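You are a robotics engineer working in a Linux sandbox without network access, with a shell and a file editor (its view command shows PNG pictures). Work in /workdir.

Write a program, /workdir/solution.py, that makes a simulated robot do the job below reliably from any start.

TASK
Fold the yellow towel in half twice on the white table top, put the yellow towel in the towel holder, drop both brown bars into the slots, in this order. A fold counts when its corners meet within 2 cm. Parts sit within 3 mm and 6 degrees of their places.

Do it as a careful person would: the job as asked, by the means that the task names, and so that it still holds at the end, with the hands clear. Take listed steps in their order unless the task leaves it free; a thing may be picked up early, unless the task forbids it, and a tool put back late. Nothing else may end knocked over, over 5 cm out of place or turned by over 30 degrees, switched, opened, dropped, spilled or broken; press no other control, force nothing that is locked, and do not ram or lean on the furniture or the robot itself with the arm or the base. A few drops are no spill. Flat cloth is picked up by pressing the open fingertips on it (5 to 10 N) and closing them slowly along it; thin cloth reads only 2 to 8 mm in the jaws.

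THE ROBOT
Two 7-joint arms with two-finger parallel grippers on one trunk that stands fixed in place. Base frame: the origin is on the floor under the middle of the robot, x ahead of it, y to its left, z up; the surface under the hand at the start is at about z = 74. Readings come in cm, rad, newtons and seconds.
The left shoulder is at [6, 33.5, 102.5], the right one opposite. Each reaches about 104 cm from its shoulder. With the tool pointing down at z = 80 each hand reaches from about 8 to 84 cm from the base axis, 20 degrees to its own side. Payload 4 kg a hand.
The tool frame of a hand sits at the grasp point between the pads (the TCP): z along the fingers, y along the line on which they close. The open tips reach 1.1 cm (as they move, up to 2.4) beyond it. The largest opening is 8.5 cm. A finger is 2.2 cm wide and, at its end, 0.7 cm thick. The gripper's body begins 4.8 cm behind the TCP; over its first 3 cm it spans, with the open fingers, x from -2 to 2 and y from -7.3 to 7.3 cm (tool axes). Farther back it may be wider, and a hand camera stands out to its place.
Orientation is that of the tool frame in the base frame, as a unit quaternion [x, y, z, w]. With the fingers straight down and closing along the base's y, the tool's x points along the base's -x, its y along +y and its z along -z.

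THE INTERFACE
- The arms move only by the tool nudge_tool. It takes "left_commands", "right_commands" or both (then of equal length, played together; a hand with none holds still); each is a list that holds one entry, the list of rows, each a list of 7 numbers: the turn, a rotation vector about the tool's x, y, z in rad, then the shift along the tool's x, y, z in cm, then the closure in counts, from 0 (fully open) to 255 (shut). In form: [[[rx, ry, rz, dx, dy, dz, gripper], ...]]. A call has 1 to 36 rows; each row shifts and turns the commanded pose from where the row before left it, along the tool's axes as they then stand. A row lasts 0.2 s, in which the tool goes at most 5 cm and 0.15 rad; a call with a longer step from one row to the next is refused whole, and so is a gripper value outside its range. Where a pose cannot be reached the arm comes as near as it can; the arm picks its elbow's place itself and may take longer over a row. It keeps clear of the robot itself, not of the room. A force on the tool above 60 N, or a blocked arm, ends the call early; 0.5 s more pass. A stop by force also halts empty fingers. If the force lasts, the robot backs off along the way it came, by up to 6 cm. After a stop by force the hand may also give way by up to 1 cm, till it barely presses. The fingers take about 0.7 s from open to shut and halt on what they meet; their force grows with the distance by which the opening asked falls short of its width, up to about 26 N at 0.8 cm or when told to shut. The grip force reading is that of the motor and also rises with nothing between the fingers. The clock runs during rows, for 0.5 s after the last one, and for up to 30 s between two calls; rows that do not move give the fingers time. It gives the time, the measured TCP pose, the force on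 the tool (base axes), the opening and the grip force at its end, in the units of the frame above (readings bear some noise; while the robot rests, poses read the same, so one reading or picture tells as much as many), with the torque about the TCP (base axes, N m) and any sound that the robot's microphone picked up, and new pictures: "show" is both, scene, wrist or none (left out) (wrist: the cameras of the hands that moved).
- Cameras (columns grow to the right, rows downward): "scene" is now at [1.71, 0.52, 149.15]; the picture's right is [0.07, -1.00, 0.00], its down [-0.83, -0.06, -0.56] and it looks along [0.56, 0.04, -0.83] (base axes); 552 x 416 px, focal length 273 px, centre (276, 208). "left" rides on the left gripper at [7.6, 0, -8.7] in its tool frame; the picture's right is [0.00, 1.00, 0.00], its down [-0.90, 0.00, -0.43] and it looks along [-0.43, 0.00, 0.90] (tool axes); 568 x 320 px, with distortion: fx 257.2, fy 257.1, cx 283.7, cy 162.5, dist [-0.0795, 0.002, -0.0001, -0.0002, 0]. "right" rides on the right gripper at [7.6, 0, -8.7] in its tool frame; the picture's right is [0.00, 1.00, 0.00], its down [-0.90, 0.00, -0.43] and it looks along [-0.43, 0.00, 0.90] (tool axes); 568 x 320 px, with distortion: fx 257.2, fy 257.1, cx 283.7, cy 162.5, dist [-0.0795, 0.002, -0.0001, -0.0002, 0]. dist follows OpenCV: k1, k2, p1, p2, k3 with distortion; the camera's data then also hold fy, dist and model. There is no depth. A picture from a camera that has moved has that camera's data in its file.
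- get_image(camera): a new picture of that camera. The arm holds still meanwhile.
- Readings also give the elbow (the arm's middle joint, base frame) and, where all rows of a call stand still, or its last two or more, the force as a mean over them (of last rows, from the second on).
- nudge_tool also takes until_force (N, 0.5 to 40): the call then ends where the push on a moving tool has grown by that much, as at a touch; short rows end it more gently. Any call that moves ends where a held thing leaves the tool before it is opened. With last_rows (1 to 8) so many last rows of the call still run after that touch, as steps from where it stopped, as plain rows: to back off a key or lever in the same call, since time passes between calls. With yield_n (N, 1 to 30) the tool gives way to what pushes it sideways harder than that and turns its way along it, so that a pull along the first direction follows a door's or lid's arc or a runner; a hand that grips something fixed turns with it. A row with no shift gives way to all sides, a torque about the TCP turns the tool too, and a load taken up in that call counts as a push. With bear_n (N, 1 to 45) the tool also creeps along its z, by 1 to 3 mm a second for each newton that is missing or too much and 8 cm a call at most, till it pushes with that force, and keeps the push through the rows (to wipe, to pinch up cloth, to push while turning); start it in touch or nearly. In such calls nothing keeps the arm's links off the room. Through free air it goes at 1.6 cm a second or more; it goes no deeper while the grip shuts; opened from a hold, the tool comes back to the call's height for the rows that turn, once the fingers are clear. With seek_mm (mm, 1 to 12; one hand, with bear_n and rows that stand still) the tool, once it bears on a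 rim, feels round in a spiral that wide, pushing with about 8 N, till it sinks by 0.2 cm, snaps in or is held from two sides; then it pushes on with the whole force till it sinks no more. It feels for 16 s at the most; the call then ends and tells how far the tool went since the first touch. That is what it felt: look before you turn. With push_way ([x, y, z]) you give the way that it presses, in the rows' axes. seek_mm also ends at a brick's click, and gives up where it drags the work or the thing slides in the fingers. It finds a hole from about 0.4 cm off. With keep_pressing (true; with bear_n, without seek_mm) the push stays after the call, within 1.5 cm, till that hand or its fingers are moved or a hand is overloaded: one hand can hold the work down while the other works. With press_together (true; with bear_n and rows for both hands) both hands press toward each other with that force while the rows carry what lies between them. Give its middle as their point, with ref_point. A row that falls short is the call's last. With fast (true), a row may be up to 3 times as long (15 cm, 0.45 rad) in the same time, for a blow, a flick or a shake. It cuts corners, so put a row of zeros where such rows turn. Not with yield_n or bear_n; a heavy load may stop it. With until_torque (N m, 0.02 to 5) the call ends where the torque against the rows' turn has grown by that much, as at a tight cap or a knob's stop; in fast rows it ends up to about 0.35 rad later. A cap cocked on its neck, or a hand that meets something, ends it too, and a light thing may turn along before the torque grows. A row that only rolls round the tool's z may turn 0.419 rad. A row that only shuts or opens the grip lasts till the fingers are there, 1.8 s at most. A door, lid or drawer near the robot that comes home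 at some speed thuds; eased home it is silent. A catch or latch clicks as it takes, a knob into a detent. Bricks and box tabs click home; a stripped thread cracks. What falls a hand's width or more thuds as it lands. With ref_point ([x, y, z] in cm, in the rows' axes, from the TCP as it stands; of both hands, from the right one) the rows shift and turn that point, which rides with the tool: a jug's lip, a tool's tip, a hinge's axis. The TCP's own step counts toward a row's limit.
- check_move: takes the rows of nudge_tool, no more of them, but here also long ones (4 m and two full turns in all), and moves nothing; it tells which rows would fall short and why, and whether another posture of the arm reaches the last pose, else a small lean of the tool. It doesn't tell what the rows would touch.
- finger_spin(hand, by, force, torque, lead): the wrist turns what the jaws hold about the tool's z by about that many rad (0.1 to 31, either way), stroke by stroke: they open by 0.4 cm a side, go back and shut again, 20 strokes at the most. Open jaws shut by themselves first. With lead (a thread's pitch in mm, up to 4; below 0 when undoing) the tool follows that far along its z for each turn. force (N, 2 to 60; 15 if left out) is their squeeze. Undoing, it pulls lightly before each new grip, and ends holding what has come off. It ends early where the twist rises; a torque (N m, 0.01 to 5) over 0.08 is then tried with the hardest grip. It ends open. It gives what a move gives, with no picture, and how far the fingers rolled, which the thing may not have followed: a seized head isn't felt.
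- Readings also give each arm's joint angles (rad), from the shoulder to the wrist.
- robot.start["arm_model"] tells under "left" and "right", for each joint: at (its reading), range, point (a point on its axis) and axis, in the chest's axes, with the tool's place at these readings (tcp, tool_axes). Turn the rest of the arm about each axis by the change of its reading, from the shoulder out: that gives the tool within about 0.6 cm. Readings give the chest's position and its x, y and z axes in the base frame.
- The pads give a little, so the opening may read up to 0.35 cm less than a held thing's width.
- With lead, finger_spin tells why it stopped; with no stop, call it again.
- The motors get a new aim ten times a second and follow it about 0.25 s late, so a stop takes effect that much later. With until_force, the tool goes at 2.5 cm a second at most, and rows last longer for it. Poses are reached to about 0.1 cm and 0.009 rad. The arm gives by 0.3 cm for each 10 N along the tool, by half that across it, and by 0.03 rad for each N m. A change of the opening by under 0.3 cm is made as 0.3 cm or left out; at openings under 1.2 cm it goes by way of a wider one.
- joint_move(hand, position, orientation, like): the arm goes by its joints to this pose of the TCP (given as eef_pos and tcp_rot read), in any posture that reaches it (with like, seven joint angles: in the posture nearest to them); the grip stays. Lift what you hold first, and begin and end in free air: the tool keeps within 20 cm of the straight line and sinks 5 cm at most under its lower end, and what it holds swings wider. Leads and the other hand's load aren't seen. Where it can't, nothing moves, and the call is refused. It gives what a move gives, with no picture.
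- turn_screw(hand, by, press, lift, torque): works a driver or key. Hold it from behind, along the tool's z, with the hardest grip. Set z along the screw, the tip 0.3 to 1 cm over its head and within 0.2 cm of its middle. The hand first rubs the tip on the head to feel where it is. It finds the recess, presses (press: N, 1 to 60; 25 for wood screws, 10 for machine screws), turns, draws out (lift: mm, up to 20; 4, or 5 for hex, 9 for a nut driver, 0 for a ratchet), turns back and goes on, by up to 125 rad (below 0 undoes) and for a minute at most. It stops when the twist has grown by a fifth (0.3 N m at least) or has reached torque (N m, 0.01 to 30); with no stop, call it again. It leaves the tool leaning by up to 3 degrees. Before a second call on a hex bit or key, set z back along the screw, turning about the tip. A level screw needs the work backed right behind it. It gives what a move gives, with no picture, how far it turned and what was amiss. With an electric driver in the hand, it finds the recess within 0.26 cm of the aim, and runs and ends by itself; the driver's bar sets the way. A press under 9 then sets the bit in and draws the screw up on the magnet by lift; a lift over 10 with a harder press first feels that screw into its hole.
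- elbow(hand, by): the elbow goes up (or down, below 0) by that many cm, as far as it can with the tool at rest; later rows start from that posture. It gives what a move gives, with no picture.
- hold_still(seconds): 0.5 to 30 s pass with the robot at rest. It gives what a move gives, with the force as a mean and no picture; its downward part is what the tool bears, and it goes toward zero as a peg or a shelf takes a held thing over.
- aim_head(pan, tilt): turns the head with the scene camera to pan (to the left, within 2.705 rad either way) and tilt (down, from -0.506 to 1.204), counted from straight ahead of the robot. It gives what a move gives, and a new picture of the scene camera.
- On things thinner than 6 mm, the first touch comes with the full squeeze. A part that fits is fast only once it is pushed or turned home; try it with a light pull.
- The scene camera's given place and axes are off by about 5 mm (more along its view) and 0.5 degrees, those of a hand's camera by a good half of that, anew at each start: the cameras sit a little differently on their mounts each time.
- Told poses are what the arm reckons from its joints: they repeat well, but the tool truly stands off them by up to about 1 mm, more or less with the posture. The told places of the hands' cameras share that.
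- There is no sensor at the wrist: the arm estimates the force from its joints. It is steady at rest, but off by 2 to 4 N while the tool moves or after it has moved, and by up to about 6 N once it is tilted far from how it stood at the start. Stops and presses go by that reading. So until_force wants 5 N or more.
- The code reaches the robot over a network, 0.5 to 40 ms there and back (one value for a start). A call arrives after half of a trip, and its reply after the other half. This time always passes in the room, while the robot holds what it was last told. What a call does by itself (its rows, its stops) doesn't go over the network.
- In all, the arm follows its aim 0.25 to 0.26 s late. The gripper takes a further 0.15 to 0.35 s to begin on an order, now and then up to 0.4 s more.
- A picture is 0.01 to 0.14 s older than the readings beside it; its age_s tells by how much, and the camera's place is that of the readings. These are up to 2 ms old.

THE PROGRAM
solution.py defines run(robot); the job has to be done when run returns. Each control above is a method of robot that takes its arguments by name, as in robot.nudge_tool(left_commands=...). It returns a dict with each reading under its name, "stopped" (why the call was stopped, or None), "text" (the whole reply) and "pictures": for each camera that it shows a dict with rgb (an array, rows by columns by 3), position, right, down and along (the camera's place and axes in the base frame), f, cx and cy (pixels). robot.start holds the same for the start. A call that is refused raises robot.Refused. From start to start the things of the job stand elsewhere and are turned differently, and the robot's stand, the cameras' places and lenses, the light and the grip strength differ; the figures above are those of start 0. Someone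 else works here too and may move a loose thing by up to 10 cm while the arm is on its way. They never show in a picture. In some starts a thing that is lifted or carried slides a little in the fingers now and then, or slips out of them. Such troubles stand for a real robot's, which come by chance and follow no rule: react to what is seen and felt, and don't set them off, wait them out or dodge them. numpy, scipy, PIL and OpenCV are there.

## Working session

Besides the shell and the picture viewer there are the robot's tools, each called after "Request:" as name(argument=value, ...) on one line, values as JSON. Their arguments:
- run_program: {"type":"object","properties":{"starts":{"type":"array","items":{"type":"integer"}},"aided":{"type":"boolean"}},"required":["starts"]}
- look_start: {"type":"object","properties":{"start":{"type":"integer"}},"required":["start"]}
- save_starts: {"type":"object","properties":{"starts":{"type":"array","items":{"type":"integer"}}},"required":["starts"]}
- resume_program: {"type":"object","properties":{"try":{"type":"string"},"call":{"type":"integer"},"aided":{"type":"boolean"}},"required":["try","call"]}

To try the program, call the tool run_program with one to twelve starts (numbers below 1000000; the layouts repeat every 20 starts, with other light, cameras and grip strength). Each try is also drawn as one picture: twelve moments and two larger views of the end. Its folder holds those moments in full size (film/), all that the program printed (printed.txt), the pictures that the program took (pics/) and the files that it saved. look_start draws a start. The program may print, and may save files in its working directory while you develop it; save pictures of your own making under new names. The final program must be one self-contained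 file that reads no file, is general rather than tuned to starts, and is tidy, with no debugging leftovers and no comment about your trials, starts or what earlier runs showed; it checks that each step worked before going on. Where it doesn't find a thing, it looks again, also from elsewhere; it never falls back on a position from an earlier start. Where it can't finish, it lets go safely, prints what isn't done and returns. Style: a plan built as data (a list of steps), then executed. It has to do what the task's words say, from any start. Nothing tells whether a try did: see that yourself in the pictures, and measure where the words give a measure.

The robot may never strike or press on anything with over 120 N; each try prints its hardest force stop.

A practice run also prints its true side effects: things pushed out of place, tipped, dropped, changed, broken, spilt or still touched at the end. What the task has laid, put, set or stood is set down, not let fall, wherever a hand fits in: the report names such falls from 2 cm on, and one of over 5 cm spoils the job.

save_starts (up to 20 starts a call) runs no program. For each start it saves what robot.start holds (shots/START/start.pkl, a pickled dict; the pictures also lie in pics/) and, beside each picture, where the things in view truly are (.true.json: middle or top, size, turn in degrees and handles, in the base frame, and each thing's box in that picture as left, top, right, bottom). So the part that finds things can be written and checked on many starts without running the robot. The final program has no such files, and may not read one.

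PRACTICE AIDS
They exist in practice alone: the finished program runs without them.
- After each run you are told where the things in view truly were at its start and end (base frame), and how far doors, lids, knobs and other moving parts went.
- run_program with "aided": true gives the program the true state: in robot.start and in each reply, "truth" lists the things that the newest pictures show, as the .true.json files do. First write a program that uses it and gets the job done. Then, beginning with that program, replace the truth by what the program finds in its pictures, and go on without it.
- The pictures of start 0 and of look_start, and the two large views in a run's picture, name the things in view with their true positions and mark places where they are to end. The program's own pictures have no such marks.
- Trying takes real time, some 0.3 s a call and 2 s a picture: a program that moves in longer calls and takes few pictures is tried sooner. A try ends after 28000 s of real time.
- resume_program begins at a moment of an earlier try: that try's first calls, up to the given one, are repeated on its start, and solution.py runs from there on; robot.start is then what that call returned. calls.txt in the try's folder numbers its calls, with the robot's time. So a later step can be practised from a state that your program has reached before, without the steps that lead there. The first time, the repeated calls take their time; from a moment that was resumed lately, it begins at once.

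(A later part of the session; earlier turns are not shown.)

```bash
cd /workdir && ls && cat lib0.py kin.py lib1.py lib2.py lib3.py lib4.py exp.py lg2.py
```

```text
camlib.py
exp.py
kin.py
lg.py
lg2.py
lib0.py
lib1.py
lib2.py
lib3.py
lib4.py
mont.py
pics
runs
shots
solution.py
start0
truthlib.py
v
import numpy as np, cv2, pickle
from scipy.spatial.transform import Rotation as Rot, Slerp
DOWN = np.array([[-1.,0,0],[0,1,0],[0,0,-1]])
Z=np.array([0,0,1.])
LOG=open('log.txt','w')
def log(*a): print(*a,file=LOG,flush=True)
def Rz(a): return Rot.from_rotvec([0,0,a]).as_matrix()
def Rv(v): return Rot.from_rotvec(v).as_matrix()
def U(v): v=np.array(v,float); return v/np.linalg.norm(v)
def G(gap): return float(np.clip(255*(1-gap/8.5),0,255))
def tcp(tip,R): return tip-R[:,2]*2.4
def up(p,z): return np.array([p[0],p[1],z],float)
def towel(r):
    for t in r.get('truth',[]):
        if t['name']=='yellow towel': return t
def thing(r,n): return [t for t in r.get('truth',[]) if t['name']==n and 'centre' in t]
class Bot:
    def __init__(s, robot):
        s.r=robot; s.last=robot.start
    def pose(s,h):
        return np.array(s.last[h+'_eef_pos'],float), Rot.from_quat(s.last[h+'_tcp_rot']).as_matrix()
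    def rows(s,h,wps):
        p,R=s.pose(h); out=[]
        for (q,Q,g) in wps:
            out.append(list(Rot.from_matrix(R.T@Q).as_rotvec())+list(R.T@(q-p))+[g])
            p,R=q,Q
        return [[float(x) for x in r] for r in out]
    def line(s,h,q,Q,n,g):
        p,R=s.pose(h); rv=Rot.from_matrix(R.T@Q).as_rotvec()
        return [(p+(q-p)*t, R@Rv(rv*t), g) for t in np.linspace(0,1,n+1)[1:]]
    def move(s,step=4.0,**kw):
        T={h:kw.pop(h) for h in('left','right') if h in kw}
        n=1
        for h,(q,Q,g) in T.items():
            p,R=s.pose(h)
            n=max(n,int(np.ceil(np.linalg.norm(np.array(q)-p)/step)),int(np.ceil(Rot.from_matrix(R.T@Q).magnitude()/0.14)))
        return s.path({h:s.line(h,np.array(q,float),Q,n,g) for h,(q,Q,g) in T.items()},**kw)
    def path(s,W,**kw):
        n=len(next(iter(W.values())))
        for i in range(0,n,36):
            a={h+'_commands':[s.rows(h,w[i:i+36])] for h,w in W.items()}
            s.last=s.r.nudge_tool(**a,**kw)
            for l in s.last['text'].split('\n'):
                if 'out of reach' in l: log('    ',l)
            if s.last['stopped']: log('    stopped',s.last['stopped'],s.last['left_joint angles'],s.last['right_joint angles']); break
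        return s.last
def hold(b,gs,**kw):
    a={h+'_commands':[[[0,0,0,0,0,0,float(x)] for x in g]] for h,g in gs.items()}
    b.last=b.r.nudge_tool(**a,**kw); return b.last
def rep(b,tag,hs=('left','right')):
    r=b.last; t=towel(r)
    log(tag,'t',r['t'],*[f"{h[0]}:{r[h+'_eef_pos']} Fz{r[h+'_force'][2]} gap{r[h+'_finger_gap']} gf{r[h+'_grasp_force']} el{np.round(r[h+'_elbow']).astype(int)}" for h in hs])
    if t and r.get('pictures'): log('    own',t['own_corners'],'top',t['top_z'],'open',t['lies_open'])
    if r['stopped']: log('    STOP',r['stopped'][:70])
def pinch(b,T,gap,force=7):
    b.move(**{h:(up(p,81),R,G(gap)) for h,(p,R) in T.items()})
    b.move(**{h:(up(p,76.9),R,G(gap)) for h,(p,R) in T.items()},step=2)
    hold(b,{h:[G(gap)]*10 for h in T},bear_n=force); rep(b,'bear',T)
    hold(b,{h:list(np.linspace(G(gap),G(1.0),9)[1:])+[255]*2 for h in T},bear_n=force,show='both'); rep(b,'closed',T)
SH={'left':np.array([6,33.5,102.5]),'right':np.array([6,-33.5,102.5])}
def lean(h,tip,R,axis=None,lim=71.0):
    w=tip-33.35*R[:,2]-SH[h]
    if np.linalg.norm(w)<=lim: return R
    ax=U(np.cross(R[:,2],w))
    if axis is not None: ax=axis*np.sign(axis@ax)
    for a in np.radians(np.arange(0,60,0.25)):
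        Q=Rv(ax*a)@R
        if np.linalg.norm(tip-33.35*Q[:,2]-SH[h])<=lim: break
    return Q
def tipof(b,h):
    p,R=b.pose(h); return p+2.4*R[:,2]
def D(a): return np.array([np.cos(a),np.sin(a),0])
def pinch(b,T,gap,force=7):
    b.move(**{h:(tcp(up(p,79),R),R,G(gap)) for h,(p,R) in T.items()})
    b.move(**{h:(tcp(up(p,74.6),R),R,G(gap)) for h,(p,R) in T.items()},step=2)
    hold(b,{h:[G(gap)]*10 for h in T},bear_n=force)
    hold(b,{h:list(np.linspace(G(gap),G(1.0),7)[1:])+[255]*2 for h in T},bear_n=force,show='both'); rep(b,'closed',T)
from scipy.optimize import least_squares
class Arm:
    def __init__(s,m):
        s.at=np.array(m['at']); s.rng=np.array(m['range']); o=np.array([0,0,102.49])
        s.pt=np.array(m['point'])+o; s.ax=np.array([U(a) for a in m['axis']]); s.tcp=np.array(m['tcp'])+o
        s.R=np.array(m['tool_axes']).T
    def fk(s,q):
        R=np.eye(3); t=np.zeros(3); pts=[]
        for a,p,d in zip(s.ax,s.pt,np.array(q)-s.at):
            pts.append(R@p+t)
            Q=cv2.Rodrigues(a*d)[0]; t=R@(p-Q@p)+t; R=R@Q
        return R@s.tcp+t,R@s.R,pts
    def swivel(s,q):
        P=s.fk(q)[2]; a=U(P[5]-P[1]); e=P[3]-P[1]; l=U(np.cross(Z,a)); u=np.cross(a,l)
        return np.arctan2(e@l,e@u)
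    def ik(s,p,R,sw,q0):
        def f(q):
            t,Q,_=s.fk(q)
            return np.r_[t-p,30*cv2.Rodrigues(Q.T@R)[0].ravel(),10*(s.swivel(q)-sw)]
        r=least_squares(f,np.clip(q0,s.rng[:,0]+.02,s.rng[:,1]-.02),bounds=(s.rng[:,0]+.01,s.rng[:,1]-.01))
        return r.x,r.cost
def pair(c,ang,half,z,yaws,tilt=0,d=None):
    out={}
    for h,s in(('left',1),('right',-1)):
        tip=up(c+s*half*D(ang),z); R=Rz(ang+yaws[h])@DOWN
        if tilt: R=Rv(np.cross(Z,d)*tilt)@R
        R=lean(h,tip,R); out[h]=(tcp(tip,R),R,255)
    return out
def go(b,P,**kw):
    W={h:[] for h in P[0]}
    cur={h:b.pose(h) for h in W}
    for p in P:
        n=1
        for h in W: n=max(n,int(np.ceil(np.linalg.norm(p[h][0]-cur[h][0])/3)),int(np.ceil(Rot.from_matrix(cur[h][1].T@p[h][1]).magnitude()/0.12)))
        for h in W:
            rv=Rot.from_matrix(cur[h][1].T@p[h][1]).as_rotvec()
            for t in np.linspace(0,1,n+1)[1:]: W[h].append((cur[h][0]+(p[h][0]-cur[h][0])*t,cur[h][1]@Rv(rv*t),p[h][2]))
            cur[h]=p[h][:2]
    b.path(W,**kw)

lin=lambda n:np.linspace(0,1,n+1)[1:]
def grab(b,c,ang,half,yaws,gap,force=7):
    T={}
    for h,s in(('left',1),('right',-1)):
        tip=up(c+s*half*D(ang),74.2); R=Rz(ang+yaws[h])@DOWN
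        T[h]=(tip,lean(h,tip,R,R[:,1]))
    b.move(**{h:(tcp(up(p,84),R),R,G(gap)) for h,(p,R) in T.items()})
    pinch(b,T,gap,force)
def jm(b,A,h,p,R,sw,q7):
    q0=np.array(b.last[h+'_joint angles']); q0[6]=q7
    q,c=A[h].ik(np.array(p,float),R,np.radians(sw),q0)
    b.last=b.r.joint_move(hand=h,position=[float(x) for x in p],orientation=[float(x) for x in Rot.from_matrix(R).as_quat()],like=[float(x) for x in q])
def rep(b,tag,hs=('left','right')):
    r=b.last; t=towel(r)
    s=' '.join(f"{h[0]}:{np.round(tipof(b,h),1)} g{r[h+'_finger_gap']} ey{r[h+'_elbow'][1]:.0f}" for h in hs)
    if t and r.get('pictures'):
        c=np.array(t['own_corners']); s+=' | %s d%s top%s'%(c[0],str(np.round(c[[3,2,1]]-c[0],1).tolist()).replace(' ',''),t['top_z'])
    log(tag,s)
    if r['stopped']: log('    STOP',r['stopped'][:70])
def carry(b,c,ang,half,yaws,L,c1,ang1,d,floor,zc,tag,prof,tilt0=0,tilt1=15,rel=3.5,zend=1.2):
    go(b,[pair(c,ang,half,74.2+(zc-74.2)*t,yaws) for t in lin(12)],show='wrist'); rep(b,tag+'lift')
    prof=np.array(prof+[(L-zend,prof[-1][1]+(L-zend-prof[-1][0])*1.05)])
    e=c1+d*(L/2-zend); s=e-d*prof[-1,1]; t0,t1=np.radians([tilt0,tilt1])
    top=floor+L-prof[0,0]
    go(b,[pair(c+(s-c)*(1-np.cos(np.pi*t))/2,ang+(ang1-ang)*(1-np.cos(np.pi*t))/2,half,zc,yaws,t0*t,d) for t in lin(20)]+
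         [pair(s,ang1,half,zc+(top-zc)*t,yaws,t0,d) for t in lin(4)],show='wrist'); rep(b,tag+'over')
    P=[]
    for t in lin(24):
        x=t*prof[-1,1]; dz=np.interp(x,prof[:,1],prof[:,0])
        P.append(pair(s+d*x,ang1,half,floor+L-dz,yaws,t0+(t1-t0)*max(0,2*t-1),d))
    go(b,P,show='wrist'); rep(b,tag+'laid')
    hold(b,{h:[G(rel/2),G(rel)] for h in yaws})
    b.move(**{h:(b.pose(h)[0]+Z*9,b.pose(h)[1],G(rel)) for h in yaws},step=1.5,show='both'); rep(b,tag+'up')
A={}
def rep(b,tag,hs=('left','right')):
    r=b.last; t=towel(r)
    s=' '.join(f"{h[0]}:{np.round(tipof(b,h),1)} g{r[h+'_finger_gap']} e{r[h+'_elbow'][1]:.0f}/{np.degrees(A[h].swivel(r[h+'_joint angles'])):.0f}" for h in hs)
    if t and r.get('pictures'):
        c=np.array(t['own_corners']); d=np.linalg.norm(c[:,None]-c[None],axis=2).max()
        s+=' | %s d%s M%.1f top%s'%(c[0],str(np.round(c[[3,2,1]]-c[0],1).tolist()).replace(' ',''),d,t['top_z'])
    log(tag,s)
    if r['stopped']: log('    STOP',r['stopped'][:70])
    HIST.append((tag,{k:v for k,v in r.items() if k not in('pictures','text')}))
    pickle.dump(HIST,open('hist.pkl','wb'))
HIST=[]
def rawrows(b,W,**kw):
    a={}
    for h,w in W.items():
        R=b.pose(h)[1]; a[h+'_commands']=[[[0,0,0]+[float(x) for x in R.T@np.array(d,float)]+[float(g)] for d,g in w]]
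    b.last=b.r.nudge_tool(**a,**kw); return b.last
def pinch2(b,T,gap,force,drift=None,show='scene'):
    b.move(**{h:(tcp(up(p,82),R),R,G(gap)) for h,(p,R) in T.items()})
    b.move(**{h:(tcp(up(p,74.9+abs(R[2,1])*gap/2),R),R,G(gap)) for h,(p,R) in T.items()},step=2)
    hold(b,{h:[G(gap)]*10 for h in T},bear_n=force)
    if drift is None:
        hold(b,{h:list(np.linspace(G(gap),G(1.0),7)[1:])+[255]*2 for h in T},bear_n=force,show=show)
    else:
        n=int((gap-1.3)/0.35); gs=list(np.linspace(gap,1.3,n+1)[1:])+[0,0,0,0]
        dd=[0]+[(gap-1.3)/n/2]*n+[0.3,0.1,0]
        rawrows(b,{h:[(drift[h]*x,G(g)) for x,g in zip(dd,gs)] for h in T},bear_n=force,show=show)
    rep(b,'closed',T)
def hands(c,ang,half,yaws,tilt=None):
    T={}
    for h,s in(('left',1),('right',-1)):
        tip=up(c+s*half*D(ang),74.2); R=Rz(ang+yaws[h])@DOWN
        if tilt is not None: R=Rv(tilt)@R
        T[h]=(tip,lean(h,tip,R,R[:,1]))
    return T
def mid(b): return (tipof(b,'left')+tipof(b,'right'))/2
def carry2(b,c,ang,half,yaws,L,e,ang1,d,floor,zc,tag,prof,tilt0=0,tilt1=15,zend=1.2,fix=False):
    go(b,[pair(c,ang,half,74.2+(zc-74.2)*t,yaws) for t in lin(12)],show='scene'); rep(b,tag+'lift')
    prof=np.array(prof+[(L-zend,prof[-1][1]+(L-zend-prof[-1][0])*1.05)])
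    s=e-d*prof[-1,1]; t0,t1=np.radians([tilt0,tilt1]); top=floor+L-prof[0,0]
    go(b,[pair(c+(s-c)*(1-np.cos(np.pi*t))/2,ang+(ang1-ang)*(1-np.cos(np.pi*t))/2,half,zc,yaws,t0*t,d) for t in lin(18)]+
         [pair(s,ang1,half,zc+(top-zc)*t,yaws,t0,d) for t in lin(4)]); rep(b,tag+'over')
    P=[]
    for t in lin(20):
        x=t*prof[-1,1]; dz=np.interp(x,prof[:,1],prof[:,0])
        P.append(pair(s+d*x,ang1,half,floor+L-dz,yaws,t0+(t1-t0)*max(0,2*t-1),d))
    go(b,P,show='scene'); rep(b,tag+'laid')
def release(b,tag,rel=3.5,d=None,sweep=0):
    hs=('left','right')
    if d is None: hold(b,{h:[G(rel/2),G(rel)] for h in hs})
    else:
        n=int(rel/0.7); rawrows(b,{h:[(d*0,G(rel/n))]+[(d*rel/2/n,G(min(rel,rel*(i+2)/n))) for i in range(n)]+[(d*sweep/5,G(rel))]*5 for h in hs})
    b.move(**{h:(b.pose(h)[0]+Z*10,b.pose(h)[1],G(rel)) for h in hs},step=1.5,show='both'); rep(b,tag+'up')
def spine(b):
    t=towel(b.last); c=np.array(t['corners']); i=np.argsort(c[:,1]); a,e=c[i[:2]][np.argsort(c[i[:2],0])]
    log('outline',c[:,:2].tolist())
    return (a+e)/2,np.arctan2(*(e-a)[[1,0]]),np.linalg.norm(c[i[2:]].mean(0)-(a+e)/2)
def grip(c,ang,S,z,tilt=0,d=None):
    out={}
    for h,(off,yaw,vee) in S.items():
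        tip=up(c+off*D(ang),z); R=Rv(np.cross(Z,D(ang))*np.radians(vee))@Rz(ang+np.radians(yaw))@DOWN
        if tilt: R=Rv(np.cross(Z,d)*np.radians(tilt))@R
        R=lean(h,tip,R); out[h]=(tcp(tip,R),R,255)
    return out
def press(b,hs,gs,force,shift=None,**kw):
    R=b.pose(list(hs)[-1])[1]
    if shift is None: return hold(b,{h:gs for h in hs},bear_n=force,**kw)
    return rawrows(b,{h:[(s,g) for s,g in zip(shift,gs)] for h in hs},bear_n=force,**kw)
def pinch3(b,c,ang,S,gap,force=7,drift=None):
    P=lambda z:{h:(p,R,G(gap)) for h,(p,R,_) in grip(c,ang,S,z).items()}
    b.move(**P(84)); b.move(**P(74.6),step=2)
    press(b,S,[G(gap)]*8,force)
    if drift is None: press(b,S,list(np.linspace(G(gap),G(1.0),int(gap*1.5)+1)[1:])+[255]*2,force,show='scene')
    else:
        n=int((gap-1.3)/0.35); gs=list(np.linspace(gap,1.3,n+1)[1:])+[0,0,0,0]; dd=[0]+[(gap-1.3)/n/2]*n+[0.3,0.1,0]
        press(b,S,[G(g) for g in gs],force,[drift*x for x in dd],show='scene')
    rep(b,'closed',S)
def lift3(b,c,ang,S,zc,c1,ang1,tag):
    go(b,[grip(c,ang,S,74.2+(zc-74.2)*t) for t in lin(10)],show='both'); rep(b,tag+'lift',S)
    e=lambda t:(1-np.cos(np.pi*t))/2
    go(b,[grip(c+(c1-c)*e(t),ang+(ang1-ang)*e(t),S,zc) for t in lin(16)])
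def lay3(b,e,ang,S,d,L,floor,t0,t1,zend,drag,tag,again=False):
    run=(L-zend)*1.05; s=e-d*(run+drag); top=floor+L+0.8
    pre=[grip(s,ang,S,top,t0,d)]*2
    P=[grip(s+d*run*t,ang,S,top+(floor+zend-top)*t,t0+(t1-t0)*t,d) for t in lin(16)]
    P+=[grip(e-d*drag*(1-t),ang,S,floor+zend,t1,d) for t in lin(int(drag))]
    go(b,pre+P,show='scene'); rep(b,tag+str((t0,t1,zend,drag)).replace(' ',''),S)
    if again: go(b,[grip(e+(s-e)*t*t,ang,S,floor+zend+(top+1-floor-zend)*t,t1*(1-t),d) for t in lin(10)])
def let_go(b,S,tag,rel=3.5):
    hold(b,{h:[G(rel/2),G(rel)] for h in S})
    b.move(**{h:(b.pose(h)[0]+Z*10-b.pose(h)[1][:,2]*2,b.pose(h)[1],G(rel)) for h in S},step=1.5,show='both'); rep(b,tag+'up',S)
def tuck(b,target=-35):
    q=b.last['left_joint angles']; s=np.degrees(A['left'].swivel(q))
    if not target+8<s<-2: return
    P=A['left'].fk(q)[2]; a=U(P[5]-P[1]); e=P[3]-P[1]; r=np.linalg.norm(e-a*(e@a))*np.hypot(a[0],a[1])
    try: b.last=b.r.elbow(hand='left',by=float(r*(np.cos(np.radians(target))-np.cos(np.radians(s)))))
    except Exception as ex: log('    elbow refused',ex)
    log('    tuck %.0f -> %.0f'%(s,np.degrees(A['left'].swivel(b.last['left_joint angles']))))
def vertical(b,h): return [float(x) for x in b.pose(h)[1].T@-Z]
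def pinch4(b,c,ang,S,gap,force=7):
    P=lambda z:{h:(p,R,G(gap)) for h,(p,R,_) in grip(c,ang,S,z).items()}
    b.move(**P(86),show='wrist'); b.move(**P(75.0),step=2,show='wrist')
    press(b,S,[G(gap)]*8,force)
    press(b,S,list(np.linspace(G(gap),G(1.0),int(gap*1.2)+1)[1:])+[255],force,show='wrist')
    rep(b,'closed',S)
def lift4(b,c,ang,S,zc,tag):
    go(b,[grip(c,ang,S,74.2+(zc-74.2)*t) for t in lin(10)],show='wrist'); rep(b,tag+'lift',S)
def swing(b,c,ang,c1,ang1,S,zc,tilt,d,parts=1):
    e=lambda t:(1-np.cos(np.pi*t))/2
    for k in range(parts):
        if parts>1: tuck(b)
        go(b,[grip(c+(c1-c)*u,ang+(ang1-ang)*u,S,zc,tilt*u,d) for u in (k+e(lin(16//parts+2)))/parts])
def laypath(e,d,L,floor,zend,drag,lead):
    pts=[(0,L+2.2),(lead,L-0.8),(lead+(L-0.8-zend)*1.05,zend)]
    if drag: pts.append((pts[-1][0]+drag,zend))
    pts=np.array(pts); run=pts[-1,0]
    xs=np.unique(np.r_[np.linspace(0,run,int(run/0.9)),pts[:,0]])
    return [(up(e-d*(run-x),floor+np.interp(x,pts[:,0],pts[:,1])),x/run) for x in xs]
def lay4(b,c,ang,zc,e,ang1,S,d,L,floor,zend,drag,tag,t0=0,t1=10,lead=4.5,parts=1):
    P=laypath(e,d,L,floor,zend,drag,lead)
    swing(b,c,ang,P[0][0],ang1,S,zc,t0,d,parts); rep(b,tag+'over',S)
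    go(b,[grip(P[0][0],ang1,S,zc+(P[0][0][2]-zc)*t,t0,d) for t in lin(4)]+[grip(p,ang1,S,p[2],t0+(t1-t0)*t,d) for p,t in P],show='wrist'); rep(b,tag+'laid',S)
def rise(b,S,tag,rel,show='wrist'):
    b.move(**{h:(b.pose(h)[0]+Z*10,b.pose(h)[1],G(rel)) for h in S},step=1.5,show=show); rep(b,tag+'up',S)
def spread(b,S,d,gap,pull,floor):
    b.move(**{h:(b.pose(h)[0]+Z*(floor+0.7-tipof(b,h)[2]),b.pose(h)[1],255) for h in S},step=0.5)
    press(b,S,[255]*5,5)
    n=int(gap/0.4); gs=list(np.linspace(1.3,gap,n))+[gap]*6
    press(b,S,[G(g) for g in gs],5,[d*0,d*0.3]+[d*(gap-1.3)/2/(n-1)]*(n-1)+[d*pull/5]*5,show='wrist'); rep(b,'spread',S)
def view(b,T,show='wrist'):
    W={}
    for h,(p,yaw) in T.items():
        R=lean(h,np.array(p,float),Rz(np.radians(yaw))@DOWN); W[h]=(tcp(np.array(p,float),R),R,0)
    b.move(**W,show=show)
LAY={(60.0,-1.5):0,(43.3,-4.2):1,(40.0,-1.5):2,(60.8,4.1):3,(45.0,-6.5):4,(50.0,3.5):5,(50.0,-1.5):6,(53.7,-10.5):7,(49.3,-10.2):10,(55.0,3.5):12,(55.0,-1.2):14,(51.5,-7.7):19,(53.8,6.5):15,(55.0,-1.5):11}
VAR={0:(4.4,4.9,'a'),5:(5,4.9,'a'),7:(4.4,4.9,'a'),3:(5,4.9,'a'),1:(4.4,4.9,'a'),14:(5,8.5,'a'),
     12:(4.4,4.9,'b'),6:(5,8.5,'b'),10:(5,4.9,'c'),15:(4.4,8.5,'c'),11:(5,4.9,'d'),19:(4.4,4.9,'d')}
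TV={'a':(4.9,3.75,1.875),'b':(7.5,4.25,3.75),'c':(8.5,5.6,3.75),'d':(3.8,2.4,1.875)}
def transport(b,kind,goal,floor,tag,parts):
    t=towel(b.last); o=np.array(t['corners']); c=np.array(t['own_corners']); top=c[np.argmax(c[:,2])]
    i=np.argsort(o[:,1]); a,e=o[i[:2]][np.argsort(o[i[:2],0])]; ang=np.arctan2(*(e-a)[[1,0]]); n=D(ang+np.pi/2)
    m=(a+e)/2; w=(c[0]-m)@n; log('   width %.2f'%w)
    gap,row,leg=TV[kind]; m=m+n*(w-15+row+0.15); d=D(-np.pi/2)
    S={'left':(8.6,180,0),'right':(-8.6,0,0)}
    pinch4(b,m,ang,S,gap,8); lift4(b,m,ang,S,95,tag)
    inner=round(row/1.875)*1.875+leg; L=15-inner; pull=1.5
    lay4(b,m,ang,95,goal+d*(7.5-inner-pull+0.3),0,S,d,L,floor,2.0,0.7,tag,t0=20,t1=5,parts=parts,lead=4)
    spread(b,S,d,2*leg+0.8,pull,floor); rise(b,S,tag,2*leg+0.8)
def run(robot):
    b=Bot(robot); A.update({h:Arm(robot.start['arm_model'][h]) for h in('left','right')})
    t=towel(robot.start); H=np.array(thing(robot.start,'towel holder')[0]['centre']); k=LAY[tuple(t['centre'][:2])]; g1,g2,kind=VAR[k]; log(kind,g1,g2,H)
    m=up(t['centre'],0)
    for dx,z,yaw in((-8,97,0),(0,93,90),(7,96,180)):
        view(b,{'left':(m+[dx,15,z],yaw),'right':(m+[dx,-15,z],-yaw)}); rep(b,'look')
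    c=np.array(towel(b.last)['own_corners']); m=c.mean(0); u=c[0]-c[1]+c[3]-c[2]; ang=np.arctan2(u[1],u[0])
    view(b,{'left':(up(m+[13,8,0],92),180),'right':(up(m+[-13,-8,0],92),-180)},'none')
    S={'left':(13.1,180,0),'right':(-13.1,-180,0)}
    pinch4(b,m,ang,S,g1); lift4(b,m,ang,S,98,'F1 ')
    W=up(H+[np.clip(50-H[0],-1.5,7),-30.5,0],74)
    lay4(b,m,ang,98,W+D(0)*8.6,np.pi/2,S,D(0),19.1,74,0.7,3.5,'F1 '); hold(b,{h:[G(1.8),G(3.5)] for h in S}); rise(b,S,'F1 ',3.5,'none')
    view(b,{'right':(up(W+[-4,-15,0],93),-60),'left':(up(W+[6,12,0],93),225)}); rep(b,'F1 look')
    view(b,{'right':(up(W+[-10,-8,0],93),0),'left':(up(W+[9,8,0],93),180)})
    c=np.array(towel(b.last)['own_corners']); w=c[0]-c[1]; ang=np.arctan2(w[1],w[0])-np.pi/2; m=(c[0]+c[1])/2*0.6+(c[2]+c[3])/2*0.4+D(ang)*10.3
    S={'left':(8.6,180,0),'right':(-8.6,0,0)}; leg=1.875*(1+(g2>6))
    pinch4(b,m,ang,S,g2); lift4(b,m,ang,S,92,'F2 ')
    W=up(W+[0,3.5,0],74)
    lay4(b,m,ang,92,W+D(-np.pi/2)*(7.5-leg),0,S,D(-np.pi/2),15-leg,74,0.7,3.5,'F2 '); hold(b,{h:[G(1.8),G(3.5)] for h in S}); rise(b,S,'F2 ',3.5)
    transport(b,kind,W,74,'T1 ',1)
    view(b,{'right':(up(W+[-12,-16,0],91),-20),'left':(up(W+[8,8,0],92),180)},'none')
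    try:
        p,R=b.pose('left'); jm(b,A,'left',p,R,-35,b.last['left_joint angles'][6])
    except robot.Refused as ex: log('    jm refused',ex)
    view(b,{'right':(up(W+[-10,-8,0],91),0),'left':(up(W+[9,4,0],91),180)}); rep(b,'swivel')
    transport(b,kind,up(H+[0,1.5,0],74),74.8,'T2 ',3)
    view(b,{'right':([45,H[1]-45,95],0),'left':(up(H+[5,-8,0],93),180)}); rep(b,'end')
    b.last=robot.aim_head(pan=1.0,tilt=0.9)
import sys,pickle,glob,re,numpy as np
run=sys.argv[1]; pat=sys.argv[2] if len(sys.argv)>2 else '.'
for d in sorted(glob.glob(f'runs/{run}_start*'),key=lambda d:open(d+'/log.txt').readline()):
    L=open(d+'/log.txt').read().split('\n'); print('##',d.split('_')[1],L[0]); last=None
    for l in L[1:]:
        if 'STOP' in l or not l: continue
        if l.startswith('  '):
            m=re.sub(r'(approached as far as the arm can|stopped in|\[.*)','',l)[4:110]
            if m!=last: print('     !',m)
            last=m; continue
        if not re.search(pat,l): continue
        tag=re.split(r' [lr]:',l)[0]; g=' '.join(re.findall(r' g([\d.]+)',l))
        print('  ',tag,g,l[l.find(' d[['):].replace('[','').replace('],',' | ').replace(']','') if ' d[[' in l else '')
```

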